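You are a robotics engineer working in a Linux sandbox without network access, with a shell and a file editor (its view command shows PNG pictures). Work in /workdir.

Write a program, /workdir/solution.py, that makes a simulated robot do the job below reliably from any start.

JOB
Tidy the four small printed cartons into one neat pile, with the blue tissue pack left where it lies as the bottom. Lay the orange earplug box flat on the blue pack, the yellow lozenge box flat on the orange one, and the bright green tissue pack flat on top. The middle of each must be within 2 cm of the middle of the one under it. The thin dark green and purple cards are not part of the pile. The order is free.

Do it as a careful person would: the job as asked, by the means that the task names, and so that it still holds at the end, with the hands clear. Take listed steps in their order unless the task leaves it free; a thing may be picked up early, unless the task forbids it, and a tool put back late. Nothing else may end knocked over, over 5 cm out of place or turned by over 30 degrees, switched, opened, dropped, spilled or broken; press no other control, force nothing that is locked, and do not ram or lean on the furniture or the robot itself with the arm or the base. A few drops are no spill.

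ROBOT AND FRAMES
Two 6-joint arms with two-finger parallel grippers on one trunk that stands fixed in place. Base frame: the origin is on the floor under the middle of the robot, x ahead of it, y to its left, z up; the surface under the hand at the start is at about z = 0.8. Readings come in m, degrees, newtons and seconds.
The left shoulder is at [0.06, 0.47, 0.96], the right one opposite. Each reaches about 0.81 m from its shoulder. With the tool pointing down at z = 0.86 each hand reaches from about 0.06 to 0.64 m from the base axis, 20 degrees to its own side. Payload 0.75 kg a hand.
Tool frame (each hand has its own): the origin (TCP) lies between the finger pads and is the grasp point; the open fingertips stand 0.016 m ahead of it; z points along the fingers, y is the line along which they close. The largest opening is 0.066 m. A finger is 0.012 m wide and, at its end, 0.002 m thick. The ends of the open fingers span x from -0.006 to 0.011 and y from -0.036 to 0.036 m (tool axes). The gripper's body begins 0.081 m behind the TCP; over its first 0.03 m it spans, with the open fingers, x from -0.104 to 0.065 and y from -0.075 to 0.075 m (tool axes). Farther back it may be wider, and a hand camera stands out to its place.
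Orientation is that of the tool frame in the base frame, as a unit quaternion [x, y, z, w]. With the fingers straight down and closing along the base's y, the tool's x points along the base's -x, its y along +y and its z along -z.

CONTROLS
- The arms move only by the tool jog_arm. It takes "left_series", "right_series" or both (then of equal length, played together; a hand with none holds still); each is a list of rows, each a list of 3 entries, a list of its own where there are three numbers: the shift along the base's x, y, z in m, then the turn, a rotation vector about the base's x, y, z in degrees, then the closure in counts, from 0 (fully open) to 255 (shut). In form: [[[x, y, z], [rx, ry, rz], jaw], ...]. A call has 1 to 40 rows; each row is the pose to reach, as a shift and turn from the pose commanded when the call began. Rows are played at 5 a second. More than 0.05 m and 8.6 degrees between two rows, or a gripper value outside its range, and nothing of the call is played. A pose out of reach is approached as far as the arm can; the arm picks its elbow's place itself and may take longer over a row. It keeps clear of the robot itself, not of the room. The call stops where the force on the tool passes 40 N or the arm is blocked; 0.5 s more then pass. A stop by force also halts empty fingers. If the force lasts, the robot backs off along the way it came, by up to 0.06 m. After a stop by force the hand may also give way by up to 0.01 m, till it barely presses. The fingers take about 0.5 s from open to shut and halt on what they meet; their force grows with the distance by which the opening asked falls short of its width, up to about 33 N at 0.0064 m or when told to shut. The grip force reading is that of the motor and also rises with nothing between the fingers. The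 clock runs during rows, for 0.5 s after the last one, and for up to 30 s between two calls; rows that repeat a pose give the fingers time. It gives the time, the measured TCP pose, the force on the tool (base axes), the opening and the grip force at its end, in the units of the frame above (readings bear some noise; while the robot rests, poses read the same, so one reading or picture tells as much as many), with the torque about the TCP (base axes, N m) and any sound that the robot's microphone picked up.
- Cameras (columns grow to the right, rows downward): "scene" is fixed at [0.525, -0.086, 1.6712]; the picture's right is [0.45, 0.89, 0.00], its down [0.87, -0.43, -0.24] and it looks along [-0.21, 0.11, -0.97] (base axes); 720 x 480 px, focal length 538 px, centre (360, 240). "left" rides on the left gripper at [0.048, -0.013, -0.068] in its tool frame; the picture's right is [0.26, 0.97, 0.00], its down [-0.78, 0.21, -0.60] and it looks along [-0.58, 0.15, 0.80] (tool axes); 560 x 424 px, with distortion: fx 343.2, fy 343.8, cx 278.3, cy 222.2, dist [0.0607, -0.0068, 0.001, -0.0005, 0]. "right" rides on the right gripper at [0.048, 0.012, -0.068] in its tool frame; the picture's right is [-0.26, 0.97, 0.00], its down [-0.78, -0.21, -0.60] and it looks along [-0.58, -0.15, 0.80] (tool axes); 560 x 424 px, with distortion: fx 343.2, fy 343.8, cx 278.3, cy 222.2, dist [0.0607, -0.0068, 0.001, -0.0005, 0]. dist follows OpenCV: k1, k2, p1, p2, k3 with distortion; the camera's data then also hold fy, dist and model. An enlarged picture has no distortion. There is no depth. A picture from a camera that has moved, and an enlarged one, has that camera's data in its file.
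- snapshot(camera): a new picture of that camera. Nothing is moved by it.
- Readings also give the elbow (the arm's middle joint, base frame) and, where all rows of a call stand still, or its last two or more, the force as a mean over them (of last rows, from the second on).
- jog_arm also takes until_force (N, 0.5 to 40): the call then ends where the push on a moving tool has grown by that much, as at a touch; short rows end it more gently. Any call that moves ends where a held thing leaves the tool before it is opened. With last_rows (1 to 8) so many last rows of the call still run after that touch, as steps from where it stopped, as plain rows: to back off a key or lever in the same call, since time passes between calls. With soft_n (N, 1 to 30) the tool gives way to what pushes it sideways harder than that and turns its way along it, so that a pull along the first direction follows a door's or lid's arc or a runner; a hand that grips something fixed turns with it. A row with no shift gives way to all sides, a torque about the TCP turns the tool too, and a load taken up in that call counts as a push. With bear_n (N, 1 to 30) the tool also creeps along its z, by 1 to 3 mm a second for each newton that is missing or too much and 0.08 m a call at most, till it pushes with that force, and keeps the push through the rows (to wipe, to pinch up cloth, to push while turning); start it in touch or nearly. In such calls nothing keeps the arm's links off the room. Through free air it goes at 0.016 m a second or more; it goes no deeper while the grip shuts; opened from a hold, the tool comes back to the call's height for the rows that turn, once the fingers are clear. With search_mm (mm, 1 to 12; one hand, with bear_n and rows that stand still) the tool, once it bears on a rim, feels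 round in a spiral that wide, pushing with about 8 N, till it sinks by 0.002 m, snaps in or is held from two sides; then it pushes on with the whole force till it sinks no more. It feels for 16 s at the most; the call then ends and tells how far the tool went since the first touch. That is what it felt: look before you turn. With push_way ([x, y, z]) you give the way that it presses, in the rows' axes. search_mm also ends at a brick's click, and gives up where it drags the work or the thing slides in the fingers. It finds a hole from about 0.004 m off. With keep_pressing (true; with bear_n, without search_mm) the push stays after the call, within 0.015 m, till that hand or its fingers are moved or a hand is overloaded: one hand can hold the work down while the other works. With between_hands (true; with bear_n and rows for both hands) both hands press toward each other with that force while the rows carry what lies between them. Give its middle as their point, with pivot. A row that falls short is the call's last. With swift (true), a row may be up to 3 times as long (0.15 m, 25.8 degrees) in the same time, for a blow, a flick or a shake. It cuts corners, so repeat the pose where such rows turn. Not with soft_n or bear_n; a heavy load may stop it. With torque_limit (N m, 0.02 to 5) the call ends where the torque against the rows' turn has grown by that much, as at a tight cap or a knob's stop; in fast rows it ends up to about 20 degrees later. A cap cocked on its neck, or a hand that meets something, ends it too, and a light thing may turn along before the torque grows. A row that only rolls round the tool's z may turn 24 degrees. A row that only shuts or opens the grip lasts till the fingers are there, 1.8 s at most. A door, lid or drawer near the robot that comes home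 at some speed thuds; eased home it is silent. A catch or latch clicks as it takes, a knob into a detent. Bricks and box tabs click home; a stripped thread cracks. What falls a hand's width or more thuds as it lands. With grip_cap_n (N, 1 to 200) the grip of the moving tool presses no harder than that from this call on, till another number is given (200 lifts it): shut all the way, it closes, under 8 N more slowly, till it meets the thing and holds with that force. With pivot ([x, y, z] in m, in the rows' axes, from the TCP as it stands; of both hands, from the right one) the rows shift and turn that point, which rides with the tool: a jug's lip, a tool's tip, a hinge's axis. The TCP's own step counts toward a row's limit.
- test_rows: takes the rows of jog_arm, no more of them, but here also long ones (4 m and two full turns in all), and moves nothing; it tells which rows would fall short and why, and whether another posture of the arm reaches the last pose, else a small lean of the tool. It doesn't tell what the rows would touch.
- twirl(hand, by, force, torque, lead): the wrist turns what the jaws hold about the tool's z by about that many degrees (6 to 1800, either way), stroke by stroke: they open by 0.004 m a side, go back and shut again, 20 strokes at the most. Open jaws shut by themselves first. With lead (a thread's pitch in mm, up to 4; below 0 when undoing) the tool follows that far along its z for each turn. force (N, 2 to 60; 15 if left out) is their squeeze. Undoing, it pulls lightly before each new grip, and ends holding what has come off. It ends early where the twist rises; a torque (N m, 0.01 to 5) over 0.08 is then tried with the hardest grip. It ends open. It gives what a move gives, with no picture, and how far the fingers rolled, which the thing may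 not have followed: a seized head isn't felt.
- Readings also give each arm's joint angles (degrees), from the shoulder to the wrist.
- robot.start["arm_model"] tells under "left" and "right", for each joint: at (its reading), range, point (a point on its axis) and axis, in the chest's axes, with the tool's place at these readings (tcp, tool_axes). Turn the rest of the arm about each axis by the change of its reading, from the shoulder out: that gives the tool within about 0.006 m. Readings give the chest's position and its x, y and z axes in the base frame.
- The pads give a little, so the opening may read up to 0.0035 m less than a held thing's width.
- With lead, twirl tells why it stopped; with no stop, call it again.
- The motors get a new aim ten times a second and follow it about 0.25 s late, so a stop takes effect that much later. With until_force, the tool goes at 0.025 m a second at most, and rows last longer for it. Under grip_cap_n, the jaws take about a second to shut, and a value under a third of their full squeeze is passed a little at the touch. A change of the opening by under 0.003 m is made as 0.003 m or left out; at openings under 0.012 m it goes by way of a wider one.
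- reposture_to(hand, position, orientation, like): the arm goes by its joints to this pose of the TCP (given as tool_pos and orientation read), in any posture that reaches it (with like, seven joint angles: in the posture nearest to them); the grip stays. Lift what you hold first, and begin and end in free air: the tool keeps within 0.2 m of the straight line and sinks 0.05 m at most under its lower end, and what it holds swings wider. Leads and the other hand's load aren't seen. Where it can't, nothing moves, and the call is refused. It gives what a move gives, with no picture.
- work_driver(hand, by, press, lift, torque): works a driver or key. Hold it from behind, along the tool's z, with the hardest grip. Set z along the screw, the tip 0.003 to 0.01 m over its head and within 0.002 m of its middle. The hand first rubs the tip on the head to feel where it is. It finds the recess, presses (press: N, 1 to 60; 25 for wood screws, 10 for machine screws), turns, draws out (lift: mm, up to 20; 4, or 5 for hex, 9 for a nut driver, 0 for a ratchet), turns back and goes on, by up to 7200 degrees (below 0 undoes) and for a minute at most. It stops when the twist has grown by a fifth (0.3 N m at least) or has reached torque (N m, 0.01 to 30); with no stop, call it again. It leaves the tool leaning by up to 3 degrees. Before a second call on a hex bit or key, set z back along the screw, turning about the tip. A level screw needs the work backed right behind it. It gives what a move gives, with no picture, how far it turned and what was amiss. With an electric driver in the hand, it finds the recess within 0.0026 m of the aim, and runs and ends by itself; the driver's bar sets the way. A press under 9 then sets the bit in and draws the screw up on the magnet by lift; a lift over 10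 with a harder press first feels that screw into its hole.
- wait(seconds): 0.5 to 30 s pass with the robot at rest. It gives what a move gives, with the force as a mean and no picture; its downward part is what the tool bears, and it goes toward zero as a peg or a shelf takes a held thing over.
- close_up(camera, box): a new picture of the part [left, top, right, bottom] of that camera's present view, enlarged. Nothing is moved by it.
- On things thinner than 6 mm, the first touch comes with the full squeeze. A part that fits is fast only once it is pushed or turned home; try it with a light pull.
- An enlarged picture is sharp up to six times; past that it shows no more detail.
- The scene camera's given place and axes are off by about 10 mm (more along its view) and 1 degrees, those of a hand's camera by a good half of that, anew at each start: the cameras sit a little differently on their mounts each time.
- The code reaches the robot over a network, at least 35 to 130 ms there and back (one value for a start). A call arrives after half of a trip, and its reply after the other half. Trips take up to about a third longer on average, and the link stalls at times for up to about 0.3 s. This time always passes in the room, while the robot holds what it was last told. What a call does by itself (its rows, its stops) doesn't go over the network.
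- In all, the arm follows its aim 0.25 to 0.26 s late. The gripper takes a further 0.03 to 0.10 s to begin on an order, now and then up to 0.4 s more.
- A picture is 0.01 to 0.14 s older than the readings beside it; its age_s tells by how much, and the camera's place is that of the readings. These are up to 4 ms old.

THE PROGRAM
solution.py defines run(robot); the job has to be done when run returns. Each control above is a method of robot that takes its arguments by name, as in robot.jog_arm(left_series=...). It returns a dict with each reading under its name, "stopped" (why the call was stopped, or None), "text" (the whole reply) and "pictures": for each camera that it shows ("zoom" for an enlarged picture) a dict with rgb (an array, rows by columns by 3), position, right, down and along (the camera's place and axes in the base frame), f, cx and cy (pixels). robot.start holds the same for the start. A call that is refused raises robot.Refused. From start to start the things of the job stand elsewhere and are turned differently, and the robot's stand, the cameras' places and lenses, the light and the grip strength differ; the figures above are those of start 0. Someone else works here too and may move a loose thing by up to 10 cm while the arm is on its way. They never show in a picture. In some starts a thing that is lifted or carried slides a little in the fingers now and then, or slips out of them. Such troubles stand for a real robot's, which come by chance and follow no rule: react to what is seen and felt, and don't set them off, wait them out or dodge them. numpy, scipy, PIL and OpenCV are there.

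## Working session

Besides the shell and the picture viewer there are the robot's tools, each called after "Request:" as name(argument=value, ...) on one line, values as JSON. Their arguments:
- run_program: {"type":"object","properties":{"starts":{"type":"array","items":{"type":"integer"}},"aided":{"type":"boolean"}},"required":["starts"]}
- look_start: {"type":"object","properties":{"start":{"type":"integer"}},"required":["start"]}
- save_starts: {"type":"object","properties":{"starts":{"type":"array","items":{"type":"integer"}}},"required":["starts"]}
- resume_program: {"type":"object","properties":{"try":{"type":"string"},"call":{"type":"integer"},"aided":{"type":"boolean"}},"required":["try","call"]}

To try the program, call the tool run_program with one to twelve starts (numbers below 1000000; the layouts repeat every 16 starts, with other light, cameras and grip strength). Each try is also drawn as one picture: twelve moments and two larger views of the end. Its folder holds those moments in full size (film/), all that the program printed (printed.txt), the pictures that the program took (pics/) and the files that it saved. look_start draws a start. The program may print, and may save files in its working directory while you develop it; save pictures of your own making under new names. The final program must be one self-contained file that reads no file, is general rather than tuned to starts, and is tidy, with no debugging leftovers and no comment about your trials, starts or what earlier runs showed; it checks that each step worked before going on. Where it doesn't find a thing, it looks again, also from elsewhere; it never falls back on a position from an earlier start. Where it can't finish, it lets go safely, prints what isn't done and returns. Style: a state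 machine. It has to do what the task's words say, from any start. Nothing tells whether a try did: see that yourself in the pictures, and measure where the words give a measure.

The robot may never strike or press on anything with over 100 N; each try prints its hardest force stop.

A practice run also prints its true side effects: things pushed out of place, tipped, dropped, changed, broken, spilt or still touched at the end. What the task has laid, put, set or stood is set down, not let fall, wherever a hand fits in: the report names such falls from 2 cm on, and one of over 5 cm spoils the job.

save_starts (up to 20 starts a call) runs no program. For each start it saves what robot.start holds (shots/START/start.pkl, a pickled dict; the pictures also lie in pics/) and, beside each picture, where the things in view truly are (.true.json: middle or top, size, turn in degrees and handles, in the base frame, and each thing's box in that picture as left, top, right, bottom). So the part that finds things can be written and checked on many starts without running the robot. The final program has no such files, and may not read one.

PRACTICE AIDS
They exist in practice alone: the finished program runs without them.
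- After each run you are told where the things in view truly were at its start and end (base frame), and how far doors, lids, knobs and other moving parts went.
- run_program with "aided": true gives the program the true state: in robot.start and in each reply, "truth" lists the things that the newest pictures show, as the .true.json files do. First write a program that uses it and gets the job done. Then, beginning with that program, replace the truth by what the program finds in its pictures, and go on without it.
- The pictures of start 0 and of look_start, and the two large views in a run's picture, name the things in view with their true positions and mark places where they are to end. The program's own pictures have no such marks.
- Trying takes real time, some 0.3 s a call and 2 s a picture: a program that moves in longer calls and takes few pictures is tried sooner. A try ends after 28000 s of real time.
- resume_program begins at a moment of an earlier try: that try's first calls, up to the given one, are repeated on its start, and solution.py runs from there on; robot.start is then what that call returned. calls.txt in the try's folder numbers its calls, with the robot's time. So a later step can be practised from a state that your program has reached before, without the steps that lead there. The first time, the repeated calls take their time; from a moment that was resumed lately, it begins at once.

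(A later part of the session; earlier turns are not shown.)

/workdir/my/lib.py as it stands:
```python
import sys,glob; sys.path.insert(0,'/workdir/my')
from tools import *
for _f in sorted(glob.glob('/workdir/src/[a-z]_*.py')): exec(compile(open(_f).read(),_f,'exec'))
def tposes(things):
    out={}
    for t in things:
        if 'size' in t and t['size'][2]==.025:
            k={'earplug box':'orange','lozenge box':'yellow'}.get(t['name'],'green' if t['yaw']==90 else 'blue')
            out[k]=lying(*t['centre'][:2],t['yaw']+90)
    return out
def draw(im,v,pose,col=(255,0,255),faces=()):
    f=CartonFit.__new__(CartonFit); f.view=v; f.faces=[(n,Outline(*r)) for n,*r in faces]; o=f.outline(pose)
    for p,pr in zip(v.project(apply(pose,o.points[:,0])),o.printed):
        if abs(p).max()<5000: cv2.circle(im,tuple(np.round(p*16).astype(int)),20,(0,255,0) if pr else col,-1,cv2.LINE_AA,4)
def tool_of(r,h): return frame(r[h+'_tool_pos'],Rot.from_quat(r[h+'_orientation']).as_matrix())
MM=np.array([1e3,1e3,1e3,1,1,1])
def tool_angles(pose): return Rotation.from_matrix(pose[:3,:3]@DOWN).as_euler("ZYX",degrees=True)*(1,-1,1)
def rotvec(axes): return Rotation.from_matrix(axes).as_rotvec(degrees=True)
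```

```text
There is no good way to go on.
Not done: the orange carton isn't on the pile, the yellow carton isn't on the pile, the green carton isn't on the pile.

start 168: the program ran to its end; ended at 240 s after 184 calls; force stops 0; side effects: none; picture: runs/020_start168/film.png
truly, at the start (base frame, m): earplug box middle [0.57, -0.197, 0.812], turned 90.0 degrees; tissue pack middle [0.446, -0.094, 0.812], turned -25.0 degrees; lozenge box middle [0.488, 0.079, 0.812], turned 90.0 degrees; tissue pack middle [0.324, -0.111, 0.812], turned 90.0 degrees; arcade game left button middle [0.385, -0.37, 0.882], slid to -0.0 (shut 0.0, open 0.003); calculator plus key middle [0.341, 0.279, 0.824], slid to -0.0 (shut 0.0, open 0.002); calculator minus key middle [0.373, 0.279, 0.824], slid to -0.0 (shut 0.0, open 0.002); calculator times key middle [0.405, 0.279, 0.824], slid to -0.0 (shut 0.0, open 0.002); arcade game right button middle [0.385, -0.415, 0.882], slid to -0.0 (shut 0.0, open 0.003); calculator divide key middle [0.437, 0.279, 0.824], slid to -0.0 (shut 0.0, open 0.002); calculator equals key middle [0.341, 0.313, 0.824], slid to -0.0 (shut 0.0, open 0.002); calculator three key middle [0.373, 0.313, 0.824], slid to -0.0 (shut 0.0, open 0.002); calculator six key middle [0.405, 0.313, 0.824], slid to -0.0 (shut 0.0, open 0.002); calculator nine key middle [0.437, 0.313, 0.824], slid to -0.0 (shut 0.0, open 0.002); calculator zero key middle [0.341, 0.347, 0.824], slid to -0.0 (shut 0.0, open 0.002); calculator middle [0.42, 0.33, 0.811], turned -90.0 degrees
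truly, at the end (base frame, m): earplug box middle [0.445, -0.09, 0.837], turned 155.0 degrees; tissue pack middle [0.447, -0.093, 0.812], turned -25.0 degrees; lozenge box middle [0.444, -0.091, 0.862], turned -16.0 degrees; tissue pack middle [0.445, -0.095, 0.887], turned -15.0 degrees; calculator plus key middle [0.341, 0.279, 0.824], slid to -0.0 (shut 0.0, open 0.002); calculator equals key middle [0.341, 0.313, 0.824], slid to -0.0 (shut 0.0, open 0.002); calculator zero key middle [0.341, 0.347, 0.824], slid to -0.0 (shut 0.0, open 0.002); calculator clear key middle [0.341, 0.381, 0.824], slid to -0.0 (shut 0.0, open 0.002); calculator minus key middle [0.373, 0.279, 0.824], slid to -0.0 (shut 0.0, open 0.002); arcade game left button middle [0.385, -0.37, 0.882], slid to -0.0 (shut 0.0, open 0.003); calculator three key middle [0.373, 0.313, 0.824], slid to -0.0 (shut 0.0, open 0.002); calculator two key middle [0.373, 0.347, 0.824], slid to -0.0 (shut 0.0, open 0.002); arcade game right button middle [0.385, -0.415, 0.882], slid to -0.0 (shut 0.0, open 0.003); calculator one key middle [0.373, 0.381, 0.824], slid to -0.0 (shut 0.0, open 0.002); calculator times key middle [0.405, 0.279, 0.824], slid to -0.0 (shut 0.0, open 0.002); calculator six key middle [0.405, 0.313, 0.824], slid to -0.0 (shut 0.0, open 0.002)
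truly, parts that move: arcade game left button slides from 0 (shut) to 3 (open) mm: -0 at the start, -0 to -0 on the way, -0 at the end; calculator plus key slides from 0 (shut) to 2 (open) mm: -0 at the start, -0 to -0 on the way, -0 at the end; calculator minus key slides from 0 (shut) to 2 (open) mm: -0 at the start, -0 to -0 on the way, -0 at the end; calculator times key slides from 0 (shut) to 2 (open) mm: -0 at the start, -0 to -0 on the way, -0 at the end; arcade game right button slides from 0 (shut) to 3 (open) mm: -0 at the start, -0 to -0 on the way, -0 at the end; calculator divide key slides from 0 (shut) to 2 (open) mm: -0 at the start, -0 to -0 on the way, -0 at the end; calculator equals key slides from 0 (shut) to 2 (open) mm: -0 at the start, -0 to -0 on the way, -0 at the end; calculator three key slides from 0 (shut) to 2 (open) mm: -0 at the start, -0 to -0 on the way, -0 at the end
SIGHT_BASE: the orange carton isn't seen where it lay
The pile is complete; its cartons lie 5, 3, 5 mm off each other's middles.

start 25: the program ran to its end; ended at 211 s after 169 calls; force stops 0; side effects: none; picture: runs/020_start25/film.png
truly, at the start (base frame, m): earplug box middle [0.429, -0.111, 0.812], turned 90.0 degrees; tissue pack middle [0.481, 0.059, 0.812], turned 30.0 degrees; lozenge box middle [0.48, 0.205, 0.812], turned 90.0 degrees; tissue pack middle [0.292, 0.007, 0.812], turned 90.0 degrees; calculator divide key middle [0.387, 0.279, 0.824], slid to -0.0 (shut 0.0, open 0.002); calculator times key middle [0.355, 0.279, 0.824], slid to -0.0 (shut 0.0, open 0.002); calculator nine key middle [0.387, 0.313, 0.824], slid to -0.0 (shut 0.0, open 0.002); calculator six key middle [0.355, 0.313, 0.824], slid to -0.0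 (shut 0.0, open 0.002); calculator minus key middle [0.323, 0.279, 0.824], slid to -0.0 (shut 0.0, open 0.002); calculator eight key middle [0.387, 0.347, 0.824], slid to -0.0 (shut 0.0, open 0.002); calculator three key middle [0.323, 0.313, 0.824], slid to -0.0 (shut 0.0, open 0.002); calculator five key middle [0.355, 0.347, 0.824], slid to -0.0 (shut 0.0, open 0.002); calculator middle [0.37, 0.33, 0.811], turned -90.0 degrees; calculator plus key middle [0.291, 0.279, 0.824], slid to -0.0 (shut 0.0, open 0.002); calculator two key middle [0.323, 0.347, 0.824], slid to -0.0 (shut 0.0, open 0.002); calculator equals key middle [0.291, 0.313, 0.824], slid to -0.0 (shut 0.0, open 0.002)
truly, at the end (base frame, m): earplug box middle [0.484, 0.055, 0.837], turned 33.0 degrees; tissue pack middle [0.483, 0.057, 0.812], turned 30.0 degrees; lozenge box middle [0.485, 0.054, 0.862], turned 33.0 degrees; tissue pack middle [0.485, 0.053, 0.887], turned 33.0 degrees; calculator plus key middle [0.291, 0.279, 0.824], slid to -0.0 (shut 0.0, open 0.002); calculator equals key middle [0.291, 0.313, 0.824], slid to -0.0 (shut 0.0, open 0.002); calculator zero key middle [0.291, 0.347, 0.824], slid to -0.0 (shut 0.0, open 0.002); calculator clear key middle [0.291, 0.381, 0.824], slid to -0.0 (shut 0.0, open 0.002); calculator minus key middle [0.323, 0.279, 0.824], slid to -0.0 (shut 0.0, open 0.002); calculator three key middle [0.323, 0.313, 0.824], slid to -0.0 (shut 0.0, open 0.002); arcade game left button middle [0.335, -0.37, 0.882], slid to -0.0 (shut 0.0, open 0.003); calculator two key middle [0.323, 0.347, 0.824], slid to -0.0 (shut 0.0, open 0.002); calculator one key middle [0.323, 0.381, 0.824], slid to -0.0 (shut 0.0, open 0.002); arcade game right button middle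 [0.335, -0.415, 0.882], slid to -0.0 (shut 0.0, open 0.003); calculator times key middle [0.355, 0.279, 0.824], slid to -0.0 (shut 0.0, open 0.002); calculator six key middle [0.355, 0.313, 0.824], slid to -0.0 (shut 0.0, open 0.002)
truly, parts that move: calculator divide key slides from 0 (shut) to 2 (open) mm: -0 at the start, -0 to -0 on the way, -0 at the end; calculator times key slides from 0 (shut) to 2 (open) mm: -0 at the start, -0 to -0 on the way, -0 at the end; calculator nine key slides from 0 (shut) to 2 (open) mm: -0 at the start, -0 to -0 on the way, -0 at the end; calculator six key slides from 0 (shut) to 2 (open) mm: -0 at the start, -0 to -0 on the way, -0 at the end; calculator minus key slides from 0 (shut) to 2 (open) mm: -0 at the start, -0 to -0 on the way, -0 at the end; calculator eight key slides from 0 (shut) to 2 (open) mm: -0 at the start, -0 to -0 on the way, -0 at the end; calculator three key slides from 0 (shut) to 2 (open) mm: -0 at the start, -0 to -0 on the way, -0 at the end; calculator five key slides from 0 (shut) to 2 (open) mm: -0 at the start, -0 to -0 on the way, -0 at the end
The pile is complete; its cartons lie 2, 2, 4 mm off each other's middles.

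start 18: the program ran to its end; ended at 232 s after 168 calls; force stops 0; side effects: none; picture: runs/020_start18/film.png
truly, at the start (base frame, m): earplug box middle [0.346, -0.192, 0.812], turned 90.0 degrees; tissue pack middle [0.48, -0.014, 0.812], turned -1.0 degrees; lozenge box middle [0.34, 0.169, 0.812], turned 90.0 degrees; tissue pack middle [0.371, -0.109, 0.812], turned 90.0 degrees; arcade game left button middle [0.335, -0.37, 0.882], slid to -0.0 (shut 0.0, open 0.003); arcade game right button middle [0.335, -0.415, 0.882], slid to -0.0 (shut 0.0, open 0.003); arcade game middle [0.425, -0.47, 1.013], turned -90.0 degrees; calculator plus key middle [0.291, 0.279, 0.824], slid to -0.0 (shut 0.0, open 0.002); calculator minus key middle [0.323, 0.279, 0.824], slid to -0.0 (shut 0.0, open 0.002); calculator times key middle [0.355, 0.279, 0.824], slid to -0.0 (shut 0.0, open 0.002); calculator divide key middle [0.387, 0.279, 0.824], slid to -0.0 (shut 0.0, open 0.002); calculator equals key middle [0.291, 0.313, 0.824], slid to -0.0 (shut 0.0, open 0.002); calculator three key middle [0.323, 0.313, 0.824], slid to -0.0 (shut 0.0, open 0.002); arcade game start button middle [0.335, -0.49, 0.882], slid to -0.0 (shut 0.0, open 0.003); calculator six key middle [0.355, 0.313, 0.824], slid to -0.0 (shut 0.0, open 0.002); calculator nine key middle [0.387, 0.313, 0.824], slid to -0.0 (shut 0.0, open 0.002)
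truly, at the end (base frame, m): earplug box middle [0.482, -0.016, 0.837], turned 178.0 degrees; tissue pack middle [0.481, -0.013, 0.812], turned -2.0 degrees; lozenge box middle [0.479, -0.016, 0.862], turned -2.0 degrees; tissue pack middle [0.479, -0.02, 0.887], turned 178.0 degrees; calculator plus key middle [0.291, 0.279, 0.824], slid to -0.0 (shut 0.0, open 0.002); calculator equals key middle [0.291, 0.313, 0.824], slid to -0.0 (shut 0.0, open 0.002); calculator zero key middle [0.291, 0.347, 0.824], slid to -0.0 (shut 0.0, open 0.002); arcade game left button middle [0.335, -0.37, 0.882], slid to -0.0 (shut 0.0, open 0.003); calculator clear key middle [0.291, 0.381, 0.824], slid to -0.0 (shut 0.0, open 0.002); calculator minus key middle [0.323, 0.279, 0.824], slid to -0.0 (shut 0.0, open 0.002); calculator three key middle [0.323, 0.313, 0.824], slid to -0.0 (shut 0.0, open 0.002); arcade game right button middle [0.335, -0.415, 0.882], slid to -0.0 (shut 0.0, open 0.003); calculator two key middle [0.323, 0.347, 0.824], slid to -0.0 (shut 0.0, open 0.002); calculator one key middle [0.323, 0.381, 0.824], slid to -0.0 (shut 0.0, open 0.002); calculator times key middle [0.355, 0.279, 0.824], slid to -0.0 (shut 0.0, open 0.002); calculator six key middle [0.355, 0.313, 0.824], slid to -0.0 (shut 0.0, open 0.002)
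truly, parts that move: arcade game left button slides from 0 (shut) to 3 (open) mm: -0 at the start, -0 to -0 on the way, -0 at the end; arcade game right button slides from 0 (shut) to 3 (open) mm: -0 at the start, -0 to -0 on the way, -0 at the end; calculator plus key slides from 0 (shut) to 2 (open) mm: -0 at the start, -0 to -0 on the way, -0 at the end; calculator minus key slides from 0 (shut) to 2 (open) mm: -0 at the start, -0 to -0 on the way, -0 at the end; calculator times key slides from 0 (shut) to 2 (open) mm: -0 at the start, -0 to -0 on the way, -0 at the end; calculator divide key slides from 0 (shut) to 2 (open) mm: -0 at the start, -0 to -0 on the way, -0 at the end; calculator equals key slides from 0 (shut) to 2 (open) mm: -0 at the start, -0 to -0 on the way, -0 at the end; calculator three key slides from 0 (shut) to 2 (open) mm: -0 at the start, -0 to -0 on the way, -0 at the end
The pile is complete; its cartons lie 2, 4, 2 mm off each other's middles.

start 175: the program ran to its end; ended at 263 s after 214 calls; force stops 0; side effects: none; picture: runs/020_start175/film.png
truly, at the start (base frame, m): earplug box middle [0.544, -0.233, 0.812], turned 90.0 degrees; tissue pack middle [0.597, -0.067, 0.812], turned -122.0 degrees; lozenge box middle [0.38, 0.149, 0.812], turned 90.0 degrees; tissue pack middle [0.374, -0.156, 0.812], turned 90.0 degrees; arcade game left button middle [0.335, -0.37, 0.882], slid to -0.0 (shut 0.0, open 0.003); arcade game right button middle [0.335, -0.415, 0.882], slid to -0.0 (shut 0.0, open 0.003); calculator times key middle [0.355, 0.279, 0.824], slid to -0.0 (shut 0.0, open 0.002); calculator minus key middle [0.323, 0.279, 0.824], slid to -0.0 (shut 0.0, open 0.002); calculator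 divide key middle [0.387, 0.279, 0.824], slid to -0.0 (shut 0.0, open 0.002); calculator plus key middle [0.291, 0.279, 0.824], slid to -0.0 (shut 0.0, open 0.002); calculator six key middle [0.355, 0.313, 0.824], slid to -0.0 (shut 0.0, open 0.002); calculator three key middle [0.323, 0.313, 0.824], slid to -0.0 (shut 0.0, open 0.002); calculator nine key middle [0.387, 0.313, 0.824], slid to -0.0 (shut 0.0, open 0.002); calculator equals key middle [0.291, 0.313, 0.824], slid to -0.0 (shut 0.0, open 0.002); arcade game middle [0.425, -0.47, 1.013], turned -90.0 degrees; calculator middle [0.37, 0.33, 0.811], turned -90.0 degrees
truly, at the end (base frame, m): earplug box middle [0.598, -0.065, 0.837], turned 79.0 degrees; tissue pack middle [0.597, -0.067, 0.812], turned -122.0 degrees; lozenge box middle [0.6, -0.064, 0.862], turned -101.0 degrees; tissue pack middle [0.6, -0.063, 0.887], turned 79.0 degrees; calculator plus key middle [0.291, 0.279, 0.824], slid to -0.0 (shut 0.0, open 0.002); calculator equals key middle [0.291, 0.313, 0.824], slid to -0.0 (shut 0.0, open 0.002); calculator zero key middle [0.291, 0.347, 0.824], slid to -0.0 (shut 0.0, open 0.002); calculator clear key middle [0.291, 0.381, 0.824], slid to -0.0 (shut 0.0, open 0.002); calculator minus key middle [0.323, 0.279, 0.824], slid to -0.0 (shut 0.0, open 0.002); calculator three key middle [0.323, 0.313, 0.824], slid to -0.0 (shut 0.0, open 0.002); calculator two key middle [0.323, 0.347, 0.824], slid to -0.0 (shut 0.0, open 0.002); arcade game left button middle [0.335, -0.37, 0.882], slid to -0.0 (shut 0.0, open 0.003); calculator one key middle [0.323, 0.381, 0.824], slid to -0.0 (shut 0.0, open 0.002); calculator times key middle [0.355, 0.279, 0.824], slid to -0.0 (shut 0.0, open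 0.002); calculator six key middle [0.355, 0.313, 0.824], slid to -0.0 (shut 0.0, open 0.002); arcade game right button middle [0.335, -0.415, 0.882], slid to -0.0 (shut 0.0, open 0.003)
truly, parts that move: arcade game left button slides from 0 (shut) to 3 (open) mm: -0 at the start, -0 to -0 on the way, -0 at the end; arcade game right button slides from 0 (shut) to 3 (open) mm: -0 at the start, -0 to -0 on the way, -0 at the end; calculator times key slides from 0 (shut) to 2 (open) mm: -0 at the start, -0 to -0 on the way, -0 at the end; calculator minus key slides from 0 (shut) to 2 (open) mm: -0 at the start, -0 to -0 on the way, -0 at the end; calculator divide key slides from 0 (shut) to 2 (open) mm: -0 at the start, -0 to -0 on the way, -0 at the end; calculator plus key slides from 0 (shut) to 2 (open) mm: -0 at the start, -0 to -0 on the way, -0 at the end; calculator six key slides from 0 (shut) to 2 (open) mm: -0 at the start, -0 to -0 on the way, -0 at the end; calculator three key slides from 0 (shut) to 2 (open) mm: -0 at the start, -0 to -0 on the way, -0 at the end
The pile is complete; its cartons lie 2, 2, 2 mm off each other's middles.

start 47: the program ran to its end; ended at 286 s after 224 calls; force stops 0; side effects: none; picture: runs/020_start47/film.png
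truly, at the start (base frame, m): earplug box middle [0.544, -0.233, 0.812], turned 90.0 degrees; tissue pack middle [0.597, -0.067, 0.812], turned -122.0 degrees; lozenge box middle [0.38, 0.149, 0.812], turned 90.0 degrees; tissue pack middle [0.374, -0.156, 0.812], turned 90.0 degrees; arcade game left button middle [0.335, -0.37, 0.882], slid to -0.0 (shut 0.0, open 0.003); arcade game right button middle [0.335, -0.415, 0.882], slid to -0.0 (shut 0.0, open 0.003); calculator plus key middle [0.291, 0.279, 0.824], slid to -0.0 (shut 0.0, open 0.002); calculator minus key middle [0.323, 0.279, 0.824], slid to -0.0 (shut 0.0, open 0.002); calculator times key middle [0.355, 0.279, 0.824], slid to -0.0 (shut 0.0, open 0.002); calculator divide key middle [0.387, 0.279, 0.824], slid to -0.0 (shut 0.0, open 0.002); calculator equals key middle [0.291, 0.313, 0.824], slid to -0.0 (shut 0.0, open 0.002); calculator three key middle [0.323, 0.313, 0.824], slid to -0.0 (shut 0.0, open 0.002); calculator six key middle [0.355, 0.313, 0.824], slid to -0.0 (shut 0.0, open 0.002); arcade game middle [0.425, -0.47, 1.013], turned -90.0 degrees; calculator nine key middle [0.387, 0.313, 0.824], slid to -0.0 (shut 0.0, open 0.002); calculator zero key middle [0.291, 0.347, 0.824], slid to -0.0 (shut 0.0, open 0.002)
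truly, at the end (base frame, m): earplug box middle [0.6, -0.066, 0.837], turned 78.0 degrees; tissue pack middle [0.598, -0.067, 0.812], turned -122.0 degrees; lozenge box middle [0.601, -0.063, 0.862], turned 79.0 degrees; tissue pack middle [0.602, -0.063, 0.887], turned 79.0 degrees; calculator plus key middle [0.291, 0.279, 0.824], slid to -0.0 (shut 0.0, open 0.002); calculator equals key middle [0.291, 0.313, 0.824], slid to -0.0 (shut 0.0, open 0.002); calculator zero key middle [0.291, 0.347, 0.824], slid to -0.0 (shut 0.0, open 0.002); calculator clear key middle [0.291, 0.381, 0.824], slid to -0.0 (shut 0.0, open 0.002); calculator minus key middle [0.323, 0.279, 0.824], slid to -0.0 (shut 0.0, open 0.002); calculator three key middle [0.323, 0.313, 0.824], slid to -0.0 (shut 0.0, open 0.002); calculator two key middle [0.323, 0.347, 0.824], slid to -0.0 (shut 0.0, open 0.002); arcade game left button middle [0.335, -0.37, 0.882], slid to -0.0 (shut 0.0, open 0.003); calculator one key middle [0.323, 0.381, 0.824], slid to -0.0 (shut 0.0, open 0.002); calculator times key middle [0.355, 0.279, 0.824], slid to -0.0 (shut 0.0, open 0.002); arcade game right button middle [0.335, -0.415, 0.882], slid to -0.0 (shut 0.0, open 0.003); calculator six key middle [0.355, 0.313, 0.824], slid to -0.0 (shut 0.0, open 0.002)
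truly, parts that move: arcade game left button slides from 0 (shut) to 3 (open) mm: -0 at the start, -0 to -0 on the way, -0 at the end; arcade game right button slides from 0 (shut) to 3 (open) mm: -0 at the start, -0 to -0 on the way, -0 at the end; calculator plus key slides from 0 (shut) to 2 (open) mm: -0 at the start, -0 to -0 on the way, -0 at the end; calculator minus key slides from 0 (shut) to 2 (open) mm: -0 at the start, -0 to -0 on the way, -0 at the end; calculator times key slides from 0 (shut) to 2 (open) mm: -0 at the start, -0 to -0 on the way, -0 at the end; calculator divide key slides from 0 (shut) to 2 (open) mm: -0 at the start, -0 to -0 on the way, -0 at the end; calculator equals key slides from 0 (shut) to 2 (open) mm: -0 at the start, -0 to -0 on the way, -0 at the end; calculator three key slides from 0 (shut) to 2 (open) mm: -0 at the start, -0 to -0 on the way, -0 at the end
APPROACH: the yellow carton isn't seen where it lay
The pile is complete; its cartons lie 3, 4, 2 mm off each other's middles.

start 191: the program ran to its end; ended at 283 s after 234 calls; force stops 1, the hardest at 40 N; side effects: none; picture: runs/020_start191/film.png
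truly, at the start (base frame, m): earplug box middle [0.544, -0.233, 0.812], turned 90.0 degrees; tissue pack middle [0.597, -0.067, 0.812], turned -122.0 degrees; lozenge box middle [0.38, 0.149, 0.812], turned 90.0 degrees; tissue pack middle [0.374, -0.156, 0.812], turned 90.0 degrees; arcade game left button middle [0.335, -0.37, 0.882], slid to -0.0 (shut 0.0, open 0.003); calculator times key middle [0.355, 0.279, 0.824], slid to -0.0 (shut 0.0, open 0.002); calculator minus key middle [0.323, 0.279, 0.824], slid to -0.0 (shut 0.0, open 0.002); calculator divide key middle [0.387, 0.279, 0.824], slid to -0.0 (shut 0.0, open 0.002); calculator plus key middle [0.291, 0.279, 0.824], slid to -0.0 (shut 0.0, open 0.002); arcade game right button middle [0.335, -0.415, 0.882], slid to -0.0 (shut 0.0, open 0.003); calculator six key middle [0.355, 0.313, 0.824], slid to -0.0 (shut 0.0, open 0.002); calculator three key middle [0.323, 0.313, 0.824], slid to -0.0 (shut 0.0, open 0.002); calculator nine key middle [0.387, 0.313, 0.824], slid to -0.0 (shut 0.0, open 0.002); calculator equals key middle [0.291, 0.313, 0.824], slid to -0.0 (shut 0.0, open 0.002); calculator middle [0.37, 0.33, 0.811], turned -90.0 degrees; calculator five key middle [0.355, 0.347, 0.824], slid to -0.0 (shut 0.0, open 0.002)
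truly, at the end (base frame, m): earplug box middle [0.595, -0.068, 0.837], turned 85.0 degrees; tissue pack middle [0.593, -0.071, 0.812], turned -116.0 degrees; lozenge box middle [0.597, -0.067, 0.862], turned 85.0 degrees; tissue pack middle [0.599, -0.067, 0.887], turned 85.0 degrees; calculator plus key middle [0.291, 0.279, 0.824], slid to -0.0 (shut 0.0, open 0.002); calculator equals key middle [0.291, 0.313, 0.824], slid to -0.0 (shut 0.0, open 0.002); calculator zero key middle [0.291, 0.347, 0.824], slid to -0.0 (shut 0.0, open 0.002); calculator clear key middle [0.291, 0.381, 0.824], slid to -0.0 (shut 0.0, open 0.002); calculator minus key middle [0.323, 0.279, 0.824], slid to -0.0 (shut 0.0, open 0.002); calculator three key middle [0.323, 0.313, 0.824], slid to -0.0 (shut 0.0, open 0.002); calculator two key middle [0.323, 0.347, 0.824], slid to -0.0 (shut 0.0, open 0.002); calculator one key middle [0.323, 0.381, 0.824], slid to -0.0 (shut 0.0, open 0.002); arcade game left button middle [0.335, -0.37, 0.882], slid to -0.0 (shut 0.0, open 0.003); calculator times key middle [0.355, 0.279, 0.824], slid to -0.0 (shut 0.0, open 0.002); calculator six key middle [0.355, 0.313, 0.824], slid to -0.0 (shut 0.0, open 0.002); arcade game right button middle [0.335, -0.415, 0.882], slid to -0.0 (shut 0.0, open 0.003)
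truly, parts that move: arcade game left button slides from 0 (shut) to 3 (open) mm: -0 at the start, -0 to -0 on the way, -0 at the end; calculator times key slides from 0 (shut) to 2 (open) mm: -0 at the start, -0 to -0 on the way, -0 at the end; calculator minus key slides from 0 (shut) to 2 (open) mm: -0 at the start, -0 to -0 on the way, -0 at the end; calculator divide key slides from 0 (shut) to 2 (open) mm: -0 at the start, -0 to -0 on the way, -0 at the end; calculator plus key slides from 0 (shut) to 2 (open) mm: -0 at the start, -0 to -0 on the way, -0 at the end; arcade game right button slides from 0 (shut) to 3 (open) mm: -0 at the start, -0 to -0 on the way, -0 at the end; calculator six key slides from 0 (shut) to 2 (open) mm: -0 at the start, -0 to -0 on the way, -0 at the end; calculator three key slides from 0 (shut) to 2 (open) mm: -0 at the start, -0 to -0 on the way, -0 at the end
RELEASE: the right arm was stopped: stopped in row 3 (right hand): the force on the tool passed its limit at 40 N (the readings are from after the stop); the commanded pose is now the measured one
APPROACH: the yellow carton is seen 55 mm from where it lay
The pile is complete; its cartons lie 3, 3, 3 mm off each other's middles.

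start 136: the program ran to its end; ended at 311 s after 212 calls; force stops 0; side effects: none; picture: runs/020_start136/film.png
truly, at the start (base frame, m): earplug box middle [0.57, -0.197, 0.812], turned 90.0 degrees; tissue pack middle [0.446, -0.094, 0.812], turned -25.0 degrees; lozenge box middle [0.488, 0.079, 0.812], turned 90.0 degrees; tissue pack middle [0.324, -0.111, 0.812], turned 90.0 degrees; arcade game left button middle [0.385, -0.37, 0.882], slid to -0.0 (shut 0.0, open 0.003); arcade game right button middle [0.385, -0.415, 0.882], slid to -0.0 (shut 0.0, open 0.003); calculator plus key middle [0.341, 0.279, 0.824], slid to -0.0 (shut 0.0, open 0.002); calculator minus key middle [0.373, 0.279, 0.824], slid to -0.0 (shut 0.0, open 0.002); calculator times key middle [0.405, 0.279, 0.824], slid to -0.0 (shut 0.0, open 0.002); calculator divide key middle [0.437, 0.279, 0.824], slid to -0.0 (shut 0.0, open 0.002); arcade game start button middle [0.385, -0.49, 0.882], slid to -0.0 (shut 0.0, open 0.003); calculator equals key middle [0.341, 0.313, 0.824], slid to -0.0 (shut 0.0, open 0.002); calculator three key middle [0.373, 0.313, 0.824], slid to -0.0 (shut 0.0, open 0.002); arcade game middle [0.475, -0.47, 1.013], turned -90.0 degrees; calculator six key middle [0.405, 0.313, 0.824], slid to -0.0 (shut 0.0, open 0.002); calculator nine key middle [0.437, 0.313, 0.824], slid to -0.0 (shut 0.0, open 0.002)
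truly, at the end (base frame, m): earplug box middle [0.445, -0.092, 0.837], turned 156.0 degrees; tissue pack middle [0.447, -0.093, 0.812], turned -25.0 degrees; lozenge box middle [0.448, -0.096, 0.862], turned -19.0 degrees; tissue pack middle [0.44, -0.094, 0.887], turned 163.0 degrees; calculator plus key middle [0.341, 0.279, 0.824], slid to -0.0 (shut 0.0, open 0.002); calculator minus key middle [0.373, 0.279, 0.824], slid to -0.0 (shut 0.0, open 0.002); arcade game left button middle [0.385, -0.37, 0.882], slid to -0.0 (shut 0.0, open 0.003); calculator three key middle [0.373, 0.313, 0.824], slid to -0.0 (shut 0.0, open 0.002); arcade game right button middle [0.385, -0.415, 0.882], slid to -0.0 (shut 0.0, open 0.003); calculator times key middle [0.405, 0.279, 0.824], slid to -0.0 (shut 0.0, open 0.002); calculator six key middle [0.405, 0.313, 0.824], slid to -0.0 (shut 0.0, open 0.002); calculator five key middle [0.405, 0.347, 0.824], slid to -0.0 (shut 0.0, open 0.002)
truly, parts that move: arcade game left button slides from 0 (shut) to 3 (open) mm: -0 at the start, -0 to -0 on the way, -0 at the end; arcade game right button slides from 0 (shut) to 3 (open) mm: -0 at the start, -0 to -0 on the way, -0 at the end; calculator plus key slides from 0 (shut) to 2 (open) mm: -0 at the start, -0 to -0 on the way, -0 at the end; calculator minus key slides from 0 (shut) to 2 (open) mm: -0 at the start, -0 to -0 on the way, -0 at the end; calculator times key slides from 0 (shut) to 2 (open) mm: -0 at the start, -0 to -0 on the way, -0 at the end; calculator divide key slides from 0 (shut) to 2 (open) mm: -0 at the start, -0 to -0 on the way, -0 at the end; arcade game start button slides from 0 (shut) to 3 (open) mm: -0 at the start, -0 to -0 on the way, -0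 at the end; calculator equals key slides from 0 (shut) to 2 (open) mm: -0 at the start, -0 to -0 on the way, -0 at the end
CARRY: the left arm was stopped: stopped in row 6 (left hand): the held thing left the tool; the commanded pose is now the measured one
The pile is complete; its cartons lie 3, 6, 9 mm off each other's middles.

start 19: the program ran to its end; ended at 262 s after 185 calls; force stops 0; side effects: none; picture: runs/020_start19/film.png
truly, at the start (base frame, m): earplug box middle [0.471, -0.255, 0.812], turned 90.0 degrees; tissue pack middle [0.416, -0.005, 0.812], turned -165.0 degrees; lozenge box middle [0.316, 0.143, 0.812], turned 90.0 degrees; tissue pack middle [0.301, -0.09, 0.812], turned 90.0 degrees; calculator times key middle [0.355, 0.229, 0.824], slid to -0.0 (shut 0.0, open 0.002); calculator minus key middle [0.323, 0.229, 0.824], slid to -0.0 (shut 0.0, open 0.002); calculator divide key middle [0.387, 0.229, 0.824], slid to -0.0 (shut 0.0, open 0.002); calculator plus key middle [0.291, 0.229, 0.824], slid to -0.0 (shut 0.0, open 0.002); calculator six key middle [0.355, 0.263, 0.824], slid to -0.0 (shut 0.0, open 0.002); calculator three key middle [0.323, 0.263, 0.824], slid to -0.0 (shut 0.0, open 0.002); calculator nine key middle [0.387, 0.263, 0.824], slid to -0.0 (shut 0.0, open 0.002); calculator equals key middle [0.291, 0.263, 0.824], slid to -0.0 (shut 0.0, open 0.002); calculator middle [0.37, 0.28, 0.811], turned -90.0 degrees; calculator five key middle [0.355, 0.297, 0.824], slid to -0.0 (shut 0.0, open 0.002); calculator eight key middle [0.387, 0.297, 0.824], slid to -0.0 (shut 0.0, open 0.002); calculator zero key middle [0.291, 0.297, 0.824], slid to -0.0 (shut 0.0, open 0.002)
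truly, at the end (base frame, m): earplug box middle [0.421, -0.004, 0.837], turned -165.0 degrees; tissue pack middle [0.418, -0.004, 0.812], turned -166.0 degrees; lozenge box middle [0.42, -0.004, 0.862], turned -166.0 degrees; tissue pack middle [0.419, -0.006, 0.887], turned 13.0 degrees; calculator equals key middle [0.291, 0.263, 0.824], slid to -0.0 (shut 0.0, open 0.002); calculator zero key middle [0.291, 0.297, 0.824], slid to -0.0 (shut 0.0, open 0.002); calculator plus key middle [0.291, 0.229, 0.824], slid to -0.0 (shut 0.0, open 0.002); calculator three key middle [0.323, 0.263, 0.824], slid to -0.0 (shut 0.0, open 0.002); calculator minus key middle [0.323, 0.229, 0.824], slid to -0.0 (shut 0.0, open 0.002); calculator times key middle [0.355, 0.229, 0.824], slid to -0.0 (shut 0.0, open 0.002); arcade game left button middle [0.339, -0.414, 0.882], slid to -0.0 (shut 0.0, open 0.003); calculator middle [0.37, 0.28, 0.811], turned -90.0 degrees; arcade game right button middle [0.338, -0.459, 0.882], slid to -0.0 (shut 0.0, open 0.003); arcade game start button middle [0.336, -0.534, 0.882], slid to -0.0 (shut 0.0, open 0.003)
truly, parts that move: calculator times key slides from 0 (shut) to 2 (open) mm: -0 at the start, -0 to -0 on the way, -0 at the end; calculator minus key slides from 0 (shut) to 2 (open) mm: -0 at the start, -0 to -0 on the way, -0 at the end; calculator divide key slides from 0 (shut) to 2 (open) mm: -0 at the start, -0 to -0 on the way, -0 at the end; calculator plus key slides from 0 (shut) to 2 (open) mm: -0 at the start, -0 to -0 on the way, -0 at the end; calculator six key slides from 0 (shut) to 2 (open) mm: -0 at the start, -0 to -0 on the way, -0 at the end; calculator three key slides from 0 (shut) to 2 (open) mm: -0 at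 the start, -0 to -0 on the way, -0 at the end; calculator nine key slides from 0 (shut) to 2 (open) mm: -0 at the start, -0 to -0 on the way, -0 at the end; calculator equals key slides from 0 (shut) to 2 (open) mm: -0 at the start, -0 to -0 on the way, -0 at the end
APPROACH: the orange carton isn't seen where it lay
The pile is complete; its cartons lie 1, 5, 5 mm off each other's middles.

start 197: the program ran to its end; ended at 269 s after 207 calls; force stops 0; side effects: none; picture: runs/020_start197/film.png
truly, at the start (base frame, m): earplug box middle [0.522, -0.207, 0.812], turned 90.0 degrees; tissue pack middle [0.485, 0.058, 0.812], turned 8.0 degrees; lozenge box middle [0.62, 0.118, 0.812], turned 90.0 degrees; tissue pack middle [0.386, -0.112, 0.812], turned 90.0 degrees; arcade game left button middle [0.385, -0.32, 0.882], slid to -0.0 (shut 0.0, open 0.003); arcade game right button middle [0.385, -0.365, 0.882], slid to -0.0 (shut 0.0, open 0.003); arcade game middle [0.475, -0.42, 1.013], turned -90.0 degrees; arcade game start button middle [0.385, -0.44, 0.882], slid to -0.0 (shut 0.0, open 0.003); calculator plus key middle [0.341, 0.329, 0.824], slid to -0.0 (shut 0.0, open 0.002); calculator minus key middle [0.373, 0.329, 0.824], slid to -0.0 (shut 0.0, open 0.002); calculator times key middle [0.405, 0.329, 0.824], slid to -0.0 (shut 0.0, open 0.002); calculator divide key middle [0.437, 0.329, 0.824], slid to -0.0 (shut 0.0, open 0.002); calculator equals key middle [0.341, 0.363, 0.824], slid to -0.0 (shut 0.0, open 0.002); calculator three key middle [0.373, 0.363, 0.824], slid to -0.0 (shut 0.0, open 0.002); calculator six key middle [0.405, 0.363, 0.824], slid to -0.0 (shut 0.0, open 0.002); arcade game fire button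 middle [0.385, -0.515, 0.882], slid to -0.0 (shut 0.0, open 0.003)
truly, at the end (base frame, m): earplug box middle [0.487, 0.056, 0.837], turned -173.0 degrees; tissue pack middle [0.486, 0.057, 0.812], turned 7.0 degrees; lozenge box middle [0.488, 0.056, 0.862], turned 7.0 degrees; tissue pack middle [0.487, 0.056, 0.887], turned -173.0 degrees; calculator plus key middle [0.341, 0.329, 0.824], slid to -0.0 (shut 0.0, open 0.002); calculator equals key middle [0.341, 0.363, 0.824], slid to -0.0 (shut 0.0, open 0.002); calculator zero key middle [0.341, 0.397, 0.824], slid to -0.0 (shut 0.0, open 0.002); calculator minus key middle [0.373, 0.329, 0.824], slid to -0.0 (shut 0.0, open 0.002); calculator clear key middle [0.341, 0.431, 0.824], slid to -0.0 (shut 0.0, open 0.002); calculator three key middle [0.373, 0.363, 0.824], slid to -0.0 (shut 0.0, open 0.002); arcade game left button middle [0.385, -0.32, 0.882], slid to -0.0 (shut 0.0, open 0.003); calculator two key middle [0.373, 0.397, 0.824], slid to -0.0 (shut 0.0, open 0.002); arcade game right button middle [0.385, -0.365, 0.882], slid to -0.0 (shut 0.0, open 0.003); calculator times key middle [0.405, 0.329, 0.824], slid to -0.0 (shut 0.0, open 0.002); calculator one key middle [0.373, 0.431, 0.824], slid to -0.0 (shut 0.0, open 0.002); calculator six key middle [0.405, 0.363, 0.824], slid to -0.0 (shut 0.0, open 0.002)
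truly, parts that move: arcade game left button slides from 0 (shut) to 3 (open) mm: -0 at the start, -0 to -0 on the way, -0 at the end; arcade game right button slides from 0 (shut) to 3 (open) mm: -0 at the start, -0 to -0 on the way, -0 at the end; arcade game start button slides from 0 (shut) to 3 (open) mm: -0 at the start, -0 to -0 on the way, -0 at the end; calculator plus key slides from 0 (shut) to 2 (open) mm: -0 at the start, -0 to -0 on the way, -0 at the end; calculator minus key slides from 0 (shut) to 2 (open) mm: -0 at the start, -0 to -0 on the way, -0 at the end; calculator times key slides from 0 (shut) to 2 (open) mm: -0 at the start, -0 to -0 on the way, -0 at the end; calculator divide key slides from 0 (shut) to 2 (open) mm: -0 at the start, -0 to -0 on the way, -0 at the end; calculator equals key slides from 0 (shut) to 2 (open) mm: -0 at the start, -0 to -0 on the way, -0 at the end
GRASP: the right arm was stopped: stopped in row 5 (right hand): the held thing left the tool; the commanded pose is now the measured one
The pile is complete; its cartons lie 1, 2, 1 mm off each other's middles.
```

```bash
cd /workdir/my && python an.py 020_start104 0 1000 state | cut -c1-200 | uniq -f4 | head -40; python an.py 020_start104 0 400 survey | cut -c1-200
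```

```text
 19 align   corr [0. 0. 0. 0.] None
 30 align   corr [0.008 0.008 0.    0.   ] None
 38 plan    corr [0.008 0.008 0.004 0.025] ('orange', 'blue', 'right', 'p25', 'c0.1')
 67 plan    corr [0.008 0.008 0.004 0.025] ('orange', 'blue', 'right', 'p10', 'c0.4')
 86 plan    corr [0.008 0.008 0.004 0.025] ('orange', 'blue', 'right', 'p-15', 'c9.1')
119 plan    corr [0.008 0.008 0.004 0.025] ('orange', 'blue', 'right', 'p20', 'c11.0')
145 plan    corr [0.008 0.008 0.004 0.025] ('orange', 'blue', 'right', 'p-20', 'c13.0')
175 plan    corr [0.008 0.008 0.004 0.025] ('orange', 'blue', 'right', 'p25', 'c18.8')
200 plan    corr [0.008 0.008 0.004 0.025] ('orange', 'blue', 'right', 'p30', 'c25.1')
225 plan    corr [0.008 0.008 0.004 0.025] ('orange', 'blue', 'right', 'p35', 'c43.7')
256 plan    corr [0.008 0.008 0.004 0.025] ('orange', 'blue', 'right', 'p40', 'c50.5')
286 plan    corr [0.008 0.008 0.004 0.025] ('yellow', None, 'left', 'p15', 'c0.0')
341 plan    corr [0.008 0.008 0.004 0.025] ('yellow', None, 'left', 'p10', 'c0.0')
604 plan    corr [0.008 0.008 0.004 0.025] ('yellow', None, 'left', 'p30', 'c0.2')
762 plan    corr [0.008 0.008 0.004 0.025] ('yellow', None, 'left', 'p-10', 'c0.3')
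828 plan    corr [0.008 0.008 0.004 0.025] ('yellow', None, 'left', 'p15', 'c0.7')
 16 survey  b(0.453 -0.081 0.813 h65 t0.0) o(0.578 -0.184 0.813 h-0 t0.0) y(0.495 0.094 0.813 h180 t0.0) g(0.326 -0.097 0.813 h-0 t0.0)
 26 survey  b(0.453 -0.081 0.813 h65 t0.0) o(0.578 -0.184 0.813 h-0 t0.0) y(0.495 0.094 0.813 h180 t0.0) g(0.326 -0.097 0.813 h-0 t0.0)
 38 survey  b(0.453 -0.081 0.813 h65 t0.0) o(0.578 -0.184 0.813 h-0 t0.0) y(0.495 0.094 0.813 h180 t0.0) g(0.326 -0.097 0.813 h-0 t0.0)
 67 survey  o(0.563 -0.171 0.813 h6 t0.0) b(0.453 -0.081 0.813 h65 t0.0) y(0.495 0.094 0.813 h180 t0.0) g(0.326 -0.097 0.813 h-0 t0.0)
 86 survey  o(0.594 -0.246 0.813 h5 t0.0) b(0.453 -0.081 0.813 h65 t0.0) y(0.495 0.094 0.813 h180 t0.0) g(0.326 -0.097 0.813 h180 t0.0)
119 survey  o(0.598 -0.247 0.813 h5 t0.0) b(0.453 -0.081 0.813 h65 t0.0) y(0.495 0.094 0.813 h180 t0.0) g(0.326 -0.097 0.813 h180 t0.0)
145 survey  o(0.599 -0.249 0.813 h-176 t0.0) b(0.453 -0.081 0.813 h65 t0.0) y(0.495 0.094 0.813 h180 t0.0) g(0.326 -0.097 0.813 h-0 t0.0)
175 survey  o(0.596 -0.251 0.813 h3 t0.0) b(0.453 -0.081 0.813 h65 t0.0) y(0.495 0.094 0.813 h180 t0.0) g(0.326 -0.097 0.813 h-0 t0.0)
200 survey  o(0.599 -0.254 0.813 h2 t0.0) b(0.453 -0.081 0.813 h65 t0.0) y(0.495 0.094 0.813 h180 t0.0) g(0.326 -0.097 0.813 h-0 t0.0)
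225 survey  o(0.601 -0.257 0.813 h0 t0.0) b(0.453 -0.081 0.813 h65 t0.0) y(0.495 0.094 0.813 h180 t0.0) g(0.326 -0.097 0.813 h-0 t0.0)
256 survey  o(0.607 -0.260 0.813 h179 t0.0) b(0.453 -0.081 0.813 h65 t0.0) y(0.495 0.094 0.813 h180 t0.0) g(0.326 -0.097 0.813 h-0 t0.0)
286 survey  o(0.618 -0.260 0.813 h-180 t0.0) b(0.453 -0.081 0.813 h65 t0.0) y(0.495 0.094 0.813 h180 t0.0) g(0.326 -0.097 0.813 h-0 t0.0)
341 survey  y(0.501 0.117 0.813 h-180 t0.0) b(0.453 -0.081 0.813 h65 t0.0) o(0.618 -0.260 0.813 h-180 t0.0) g(0.326 -0.097 0.813 h-0 t0.0)
391 survey  y(0.498 0.120 0.813 h-180 t0.0) b(0.453 -0.081 0.813 h65 t0.0) o(0.618 -0.260 0.813 h-180 t0.0) g(0.326 -0.097 0.813 h-0 t0.0)
```

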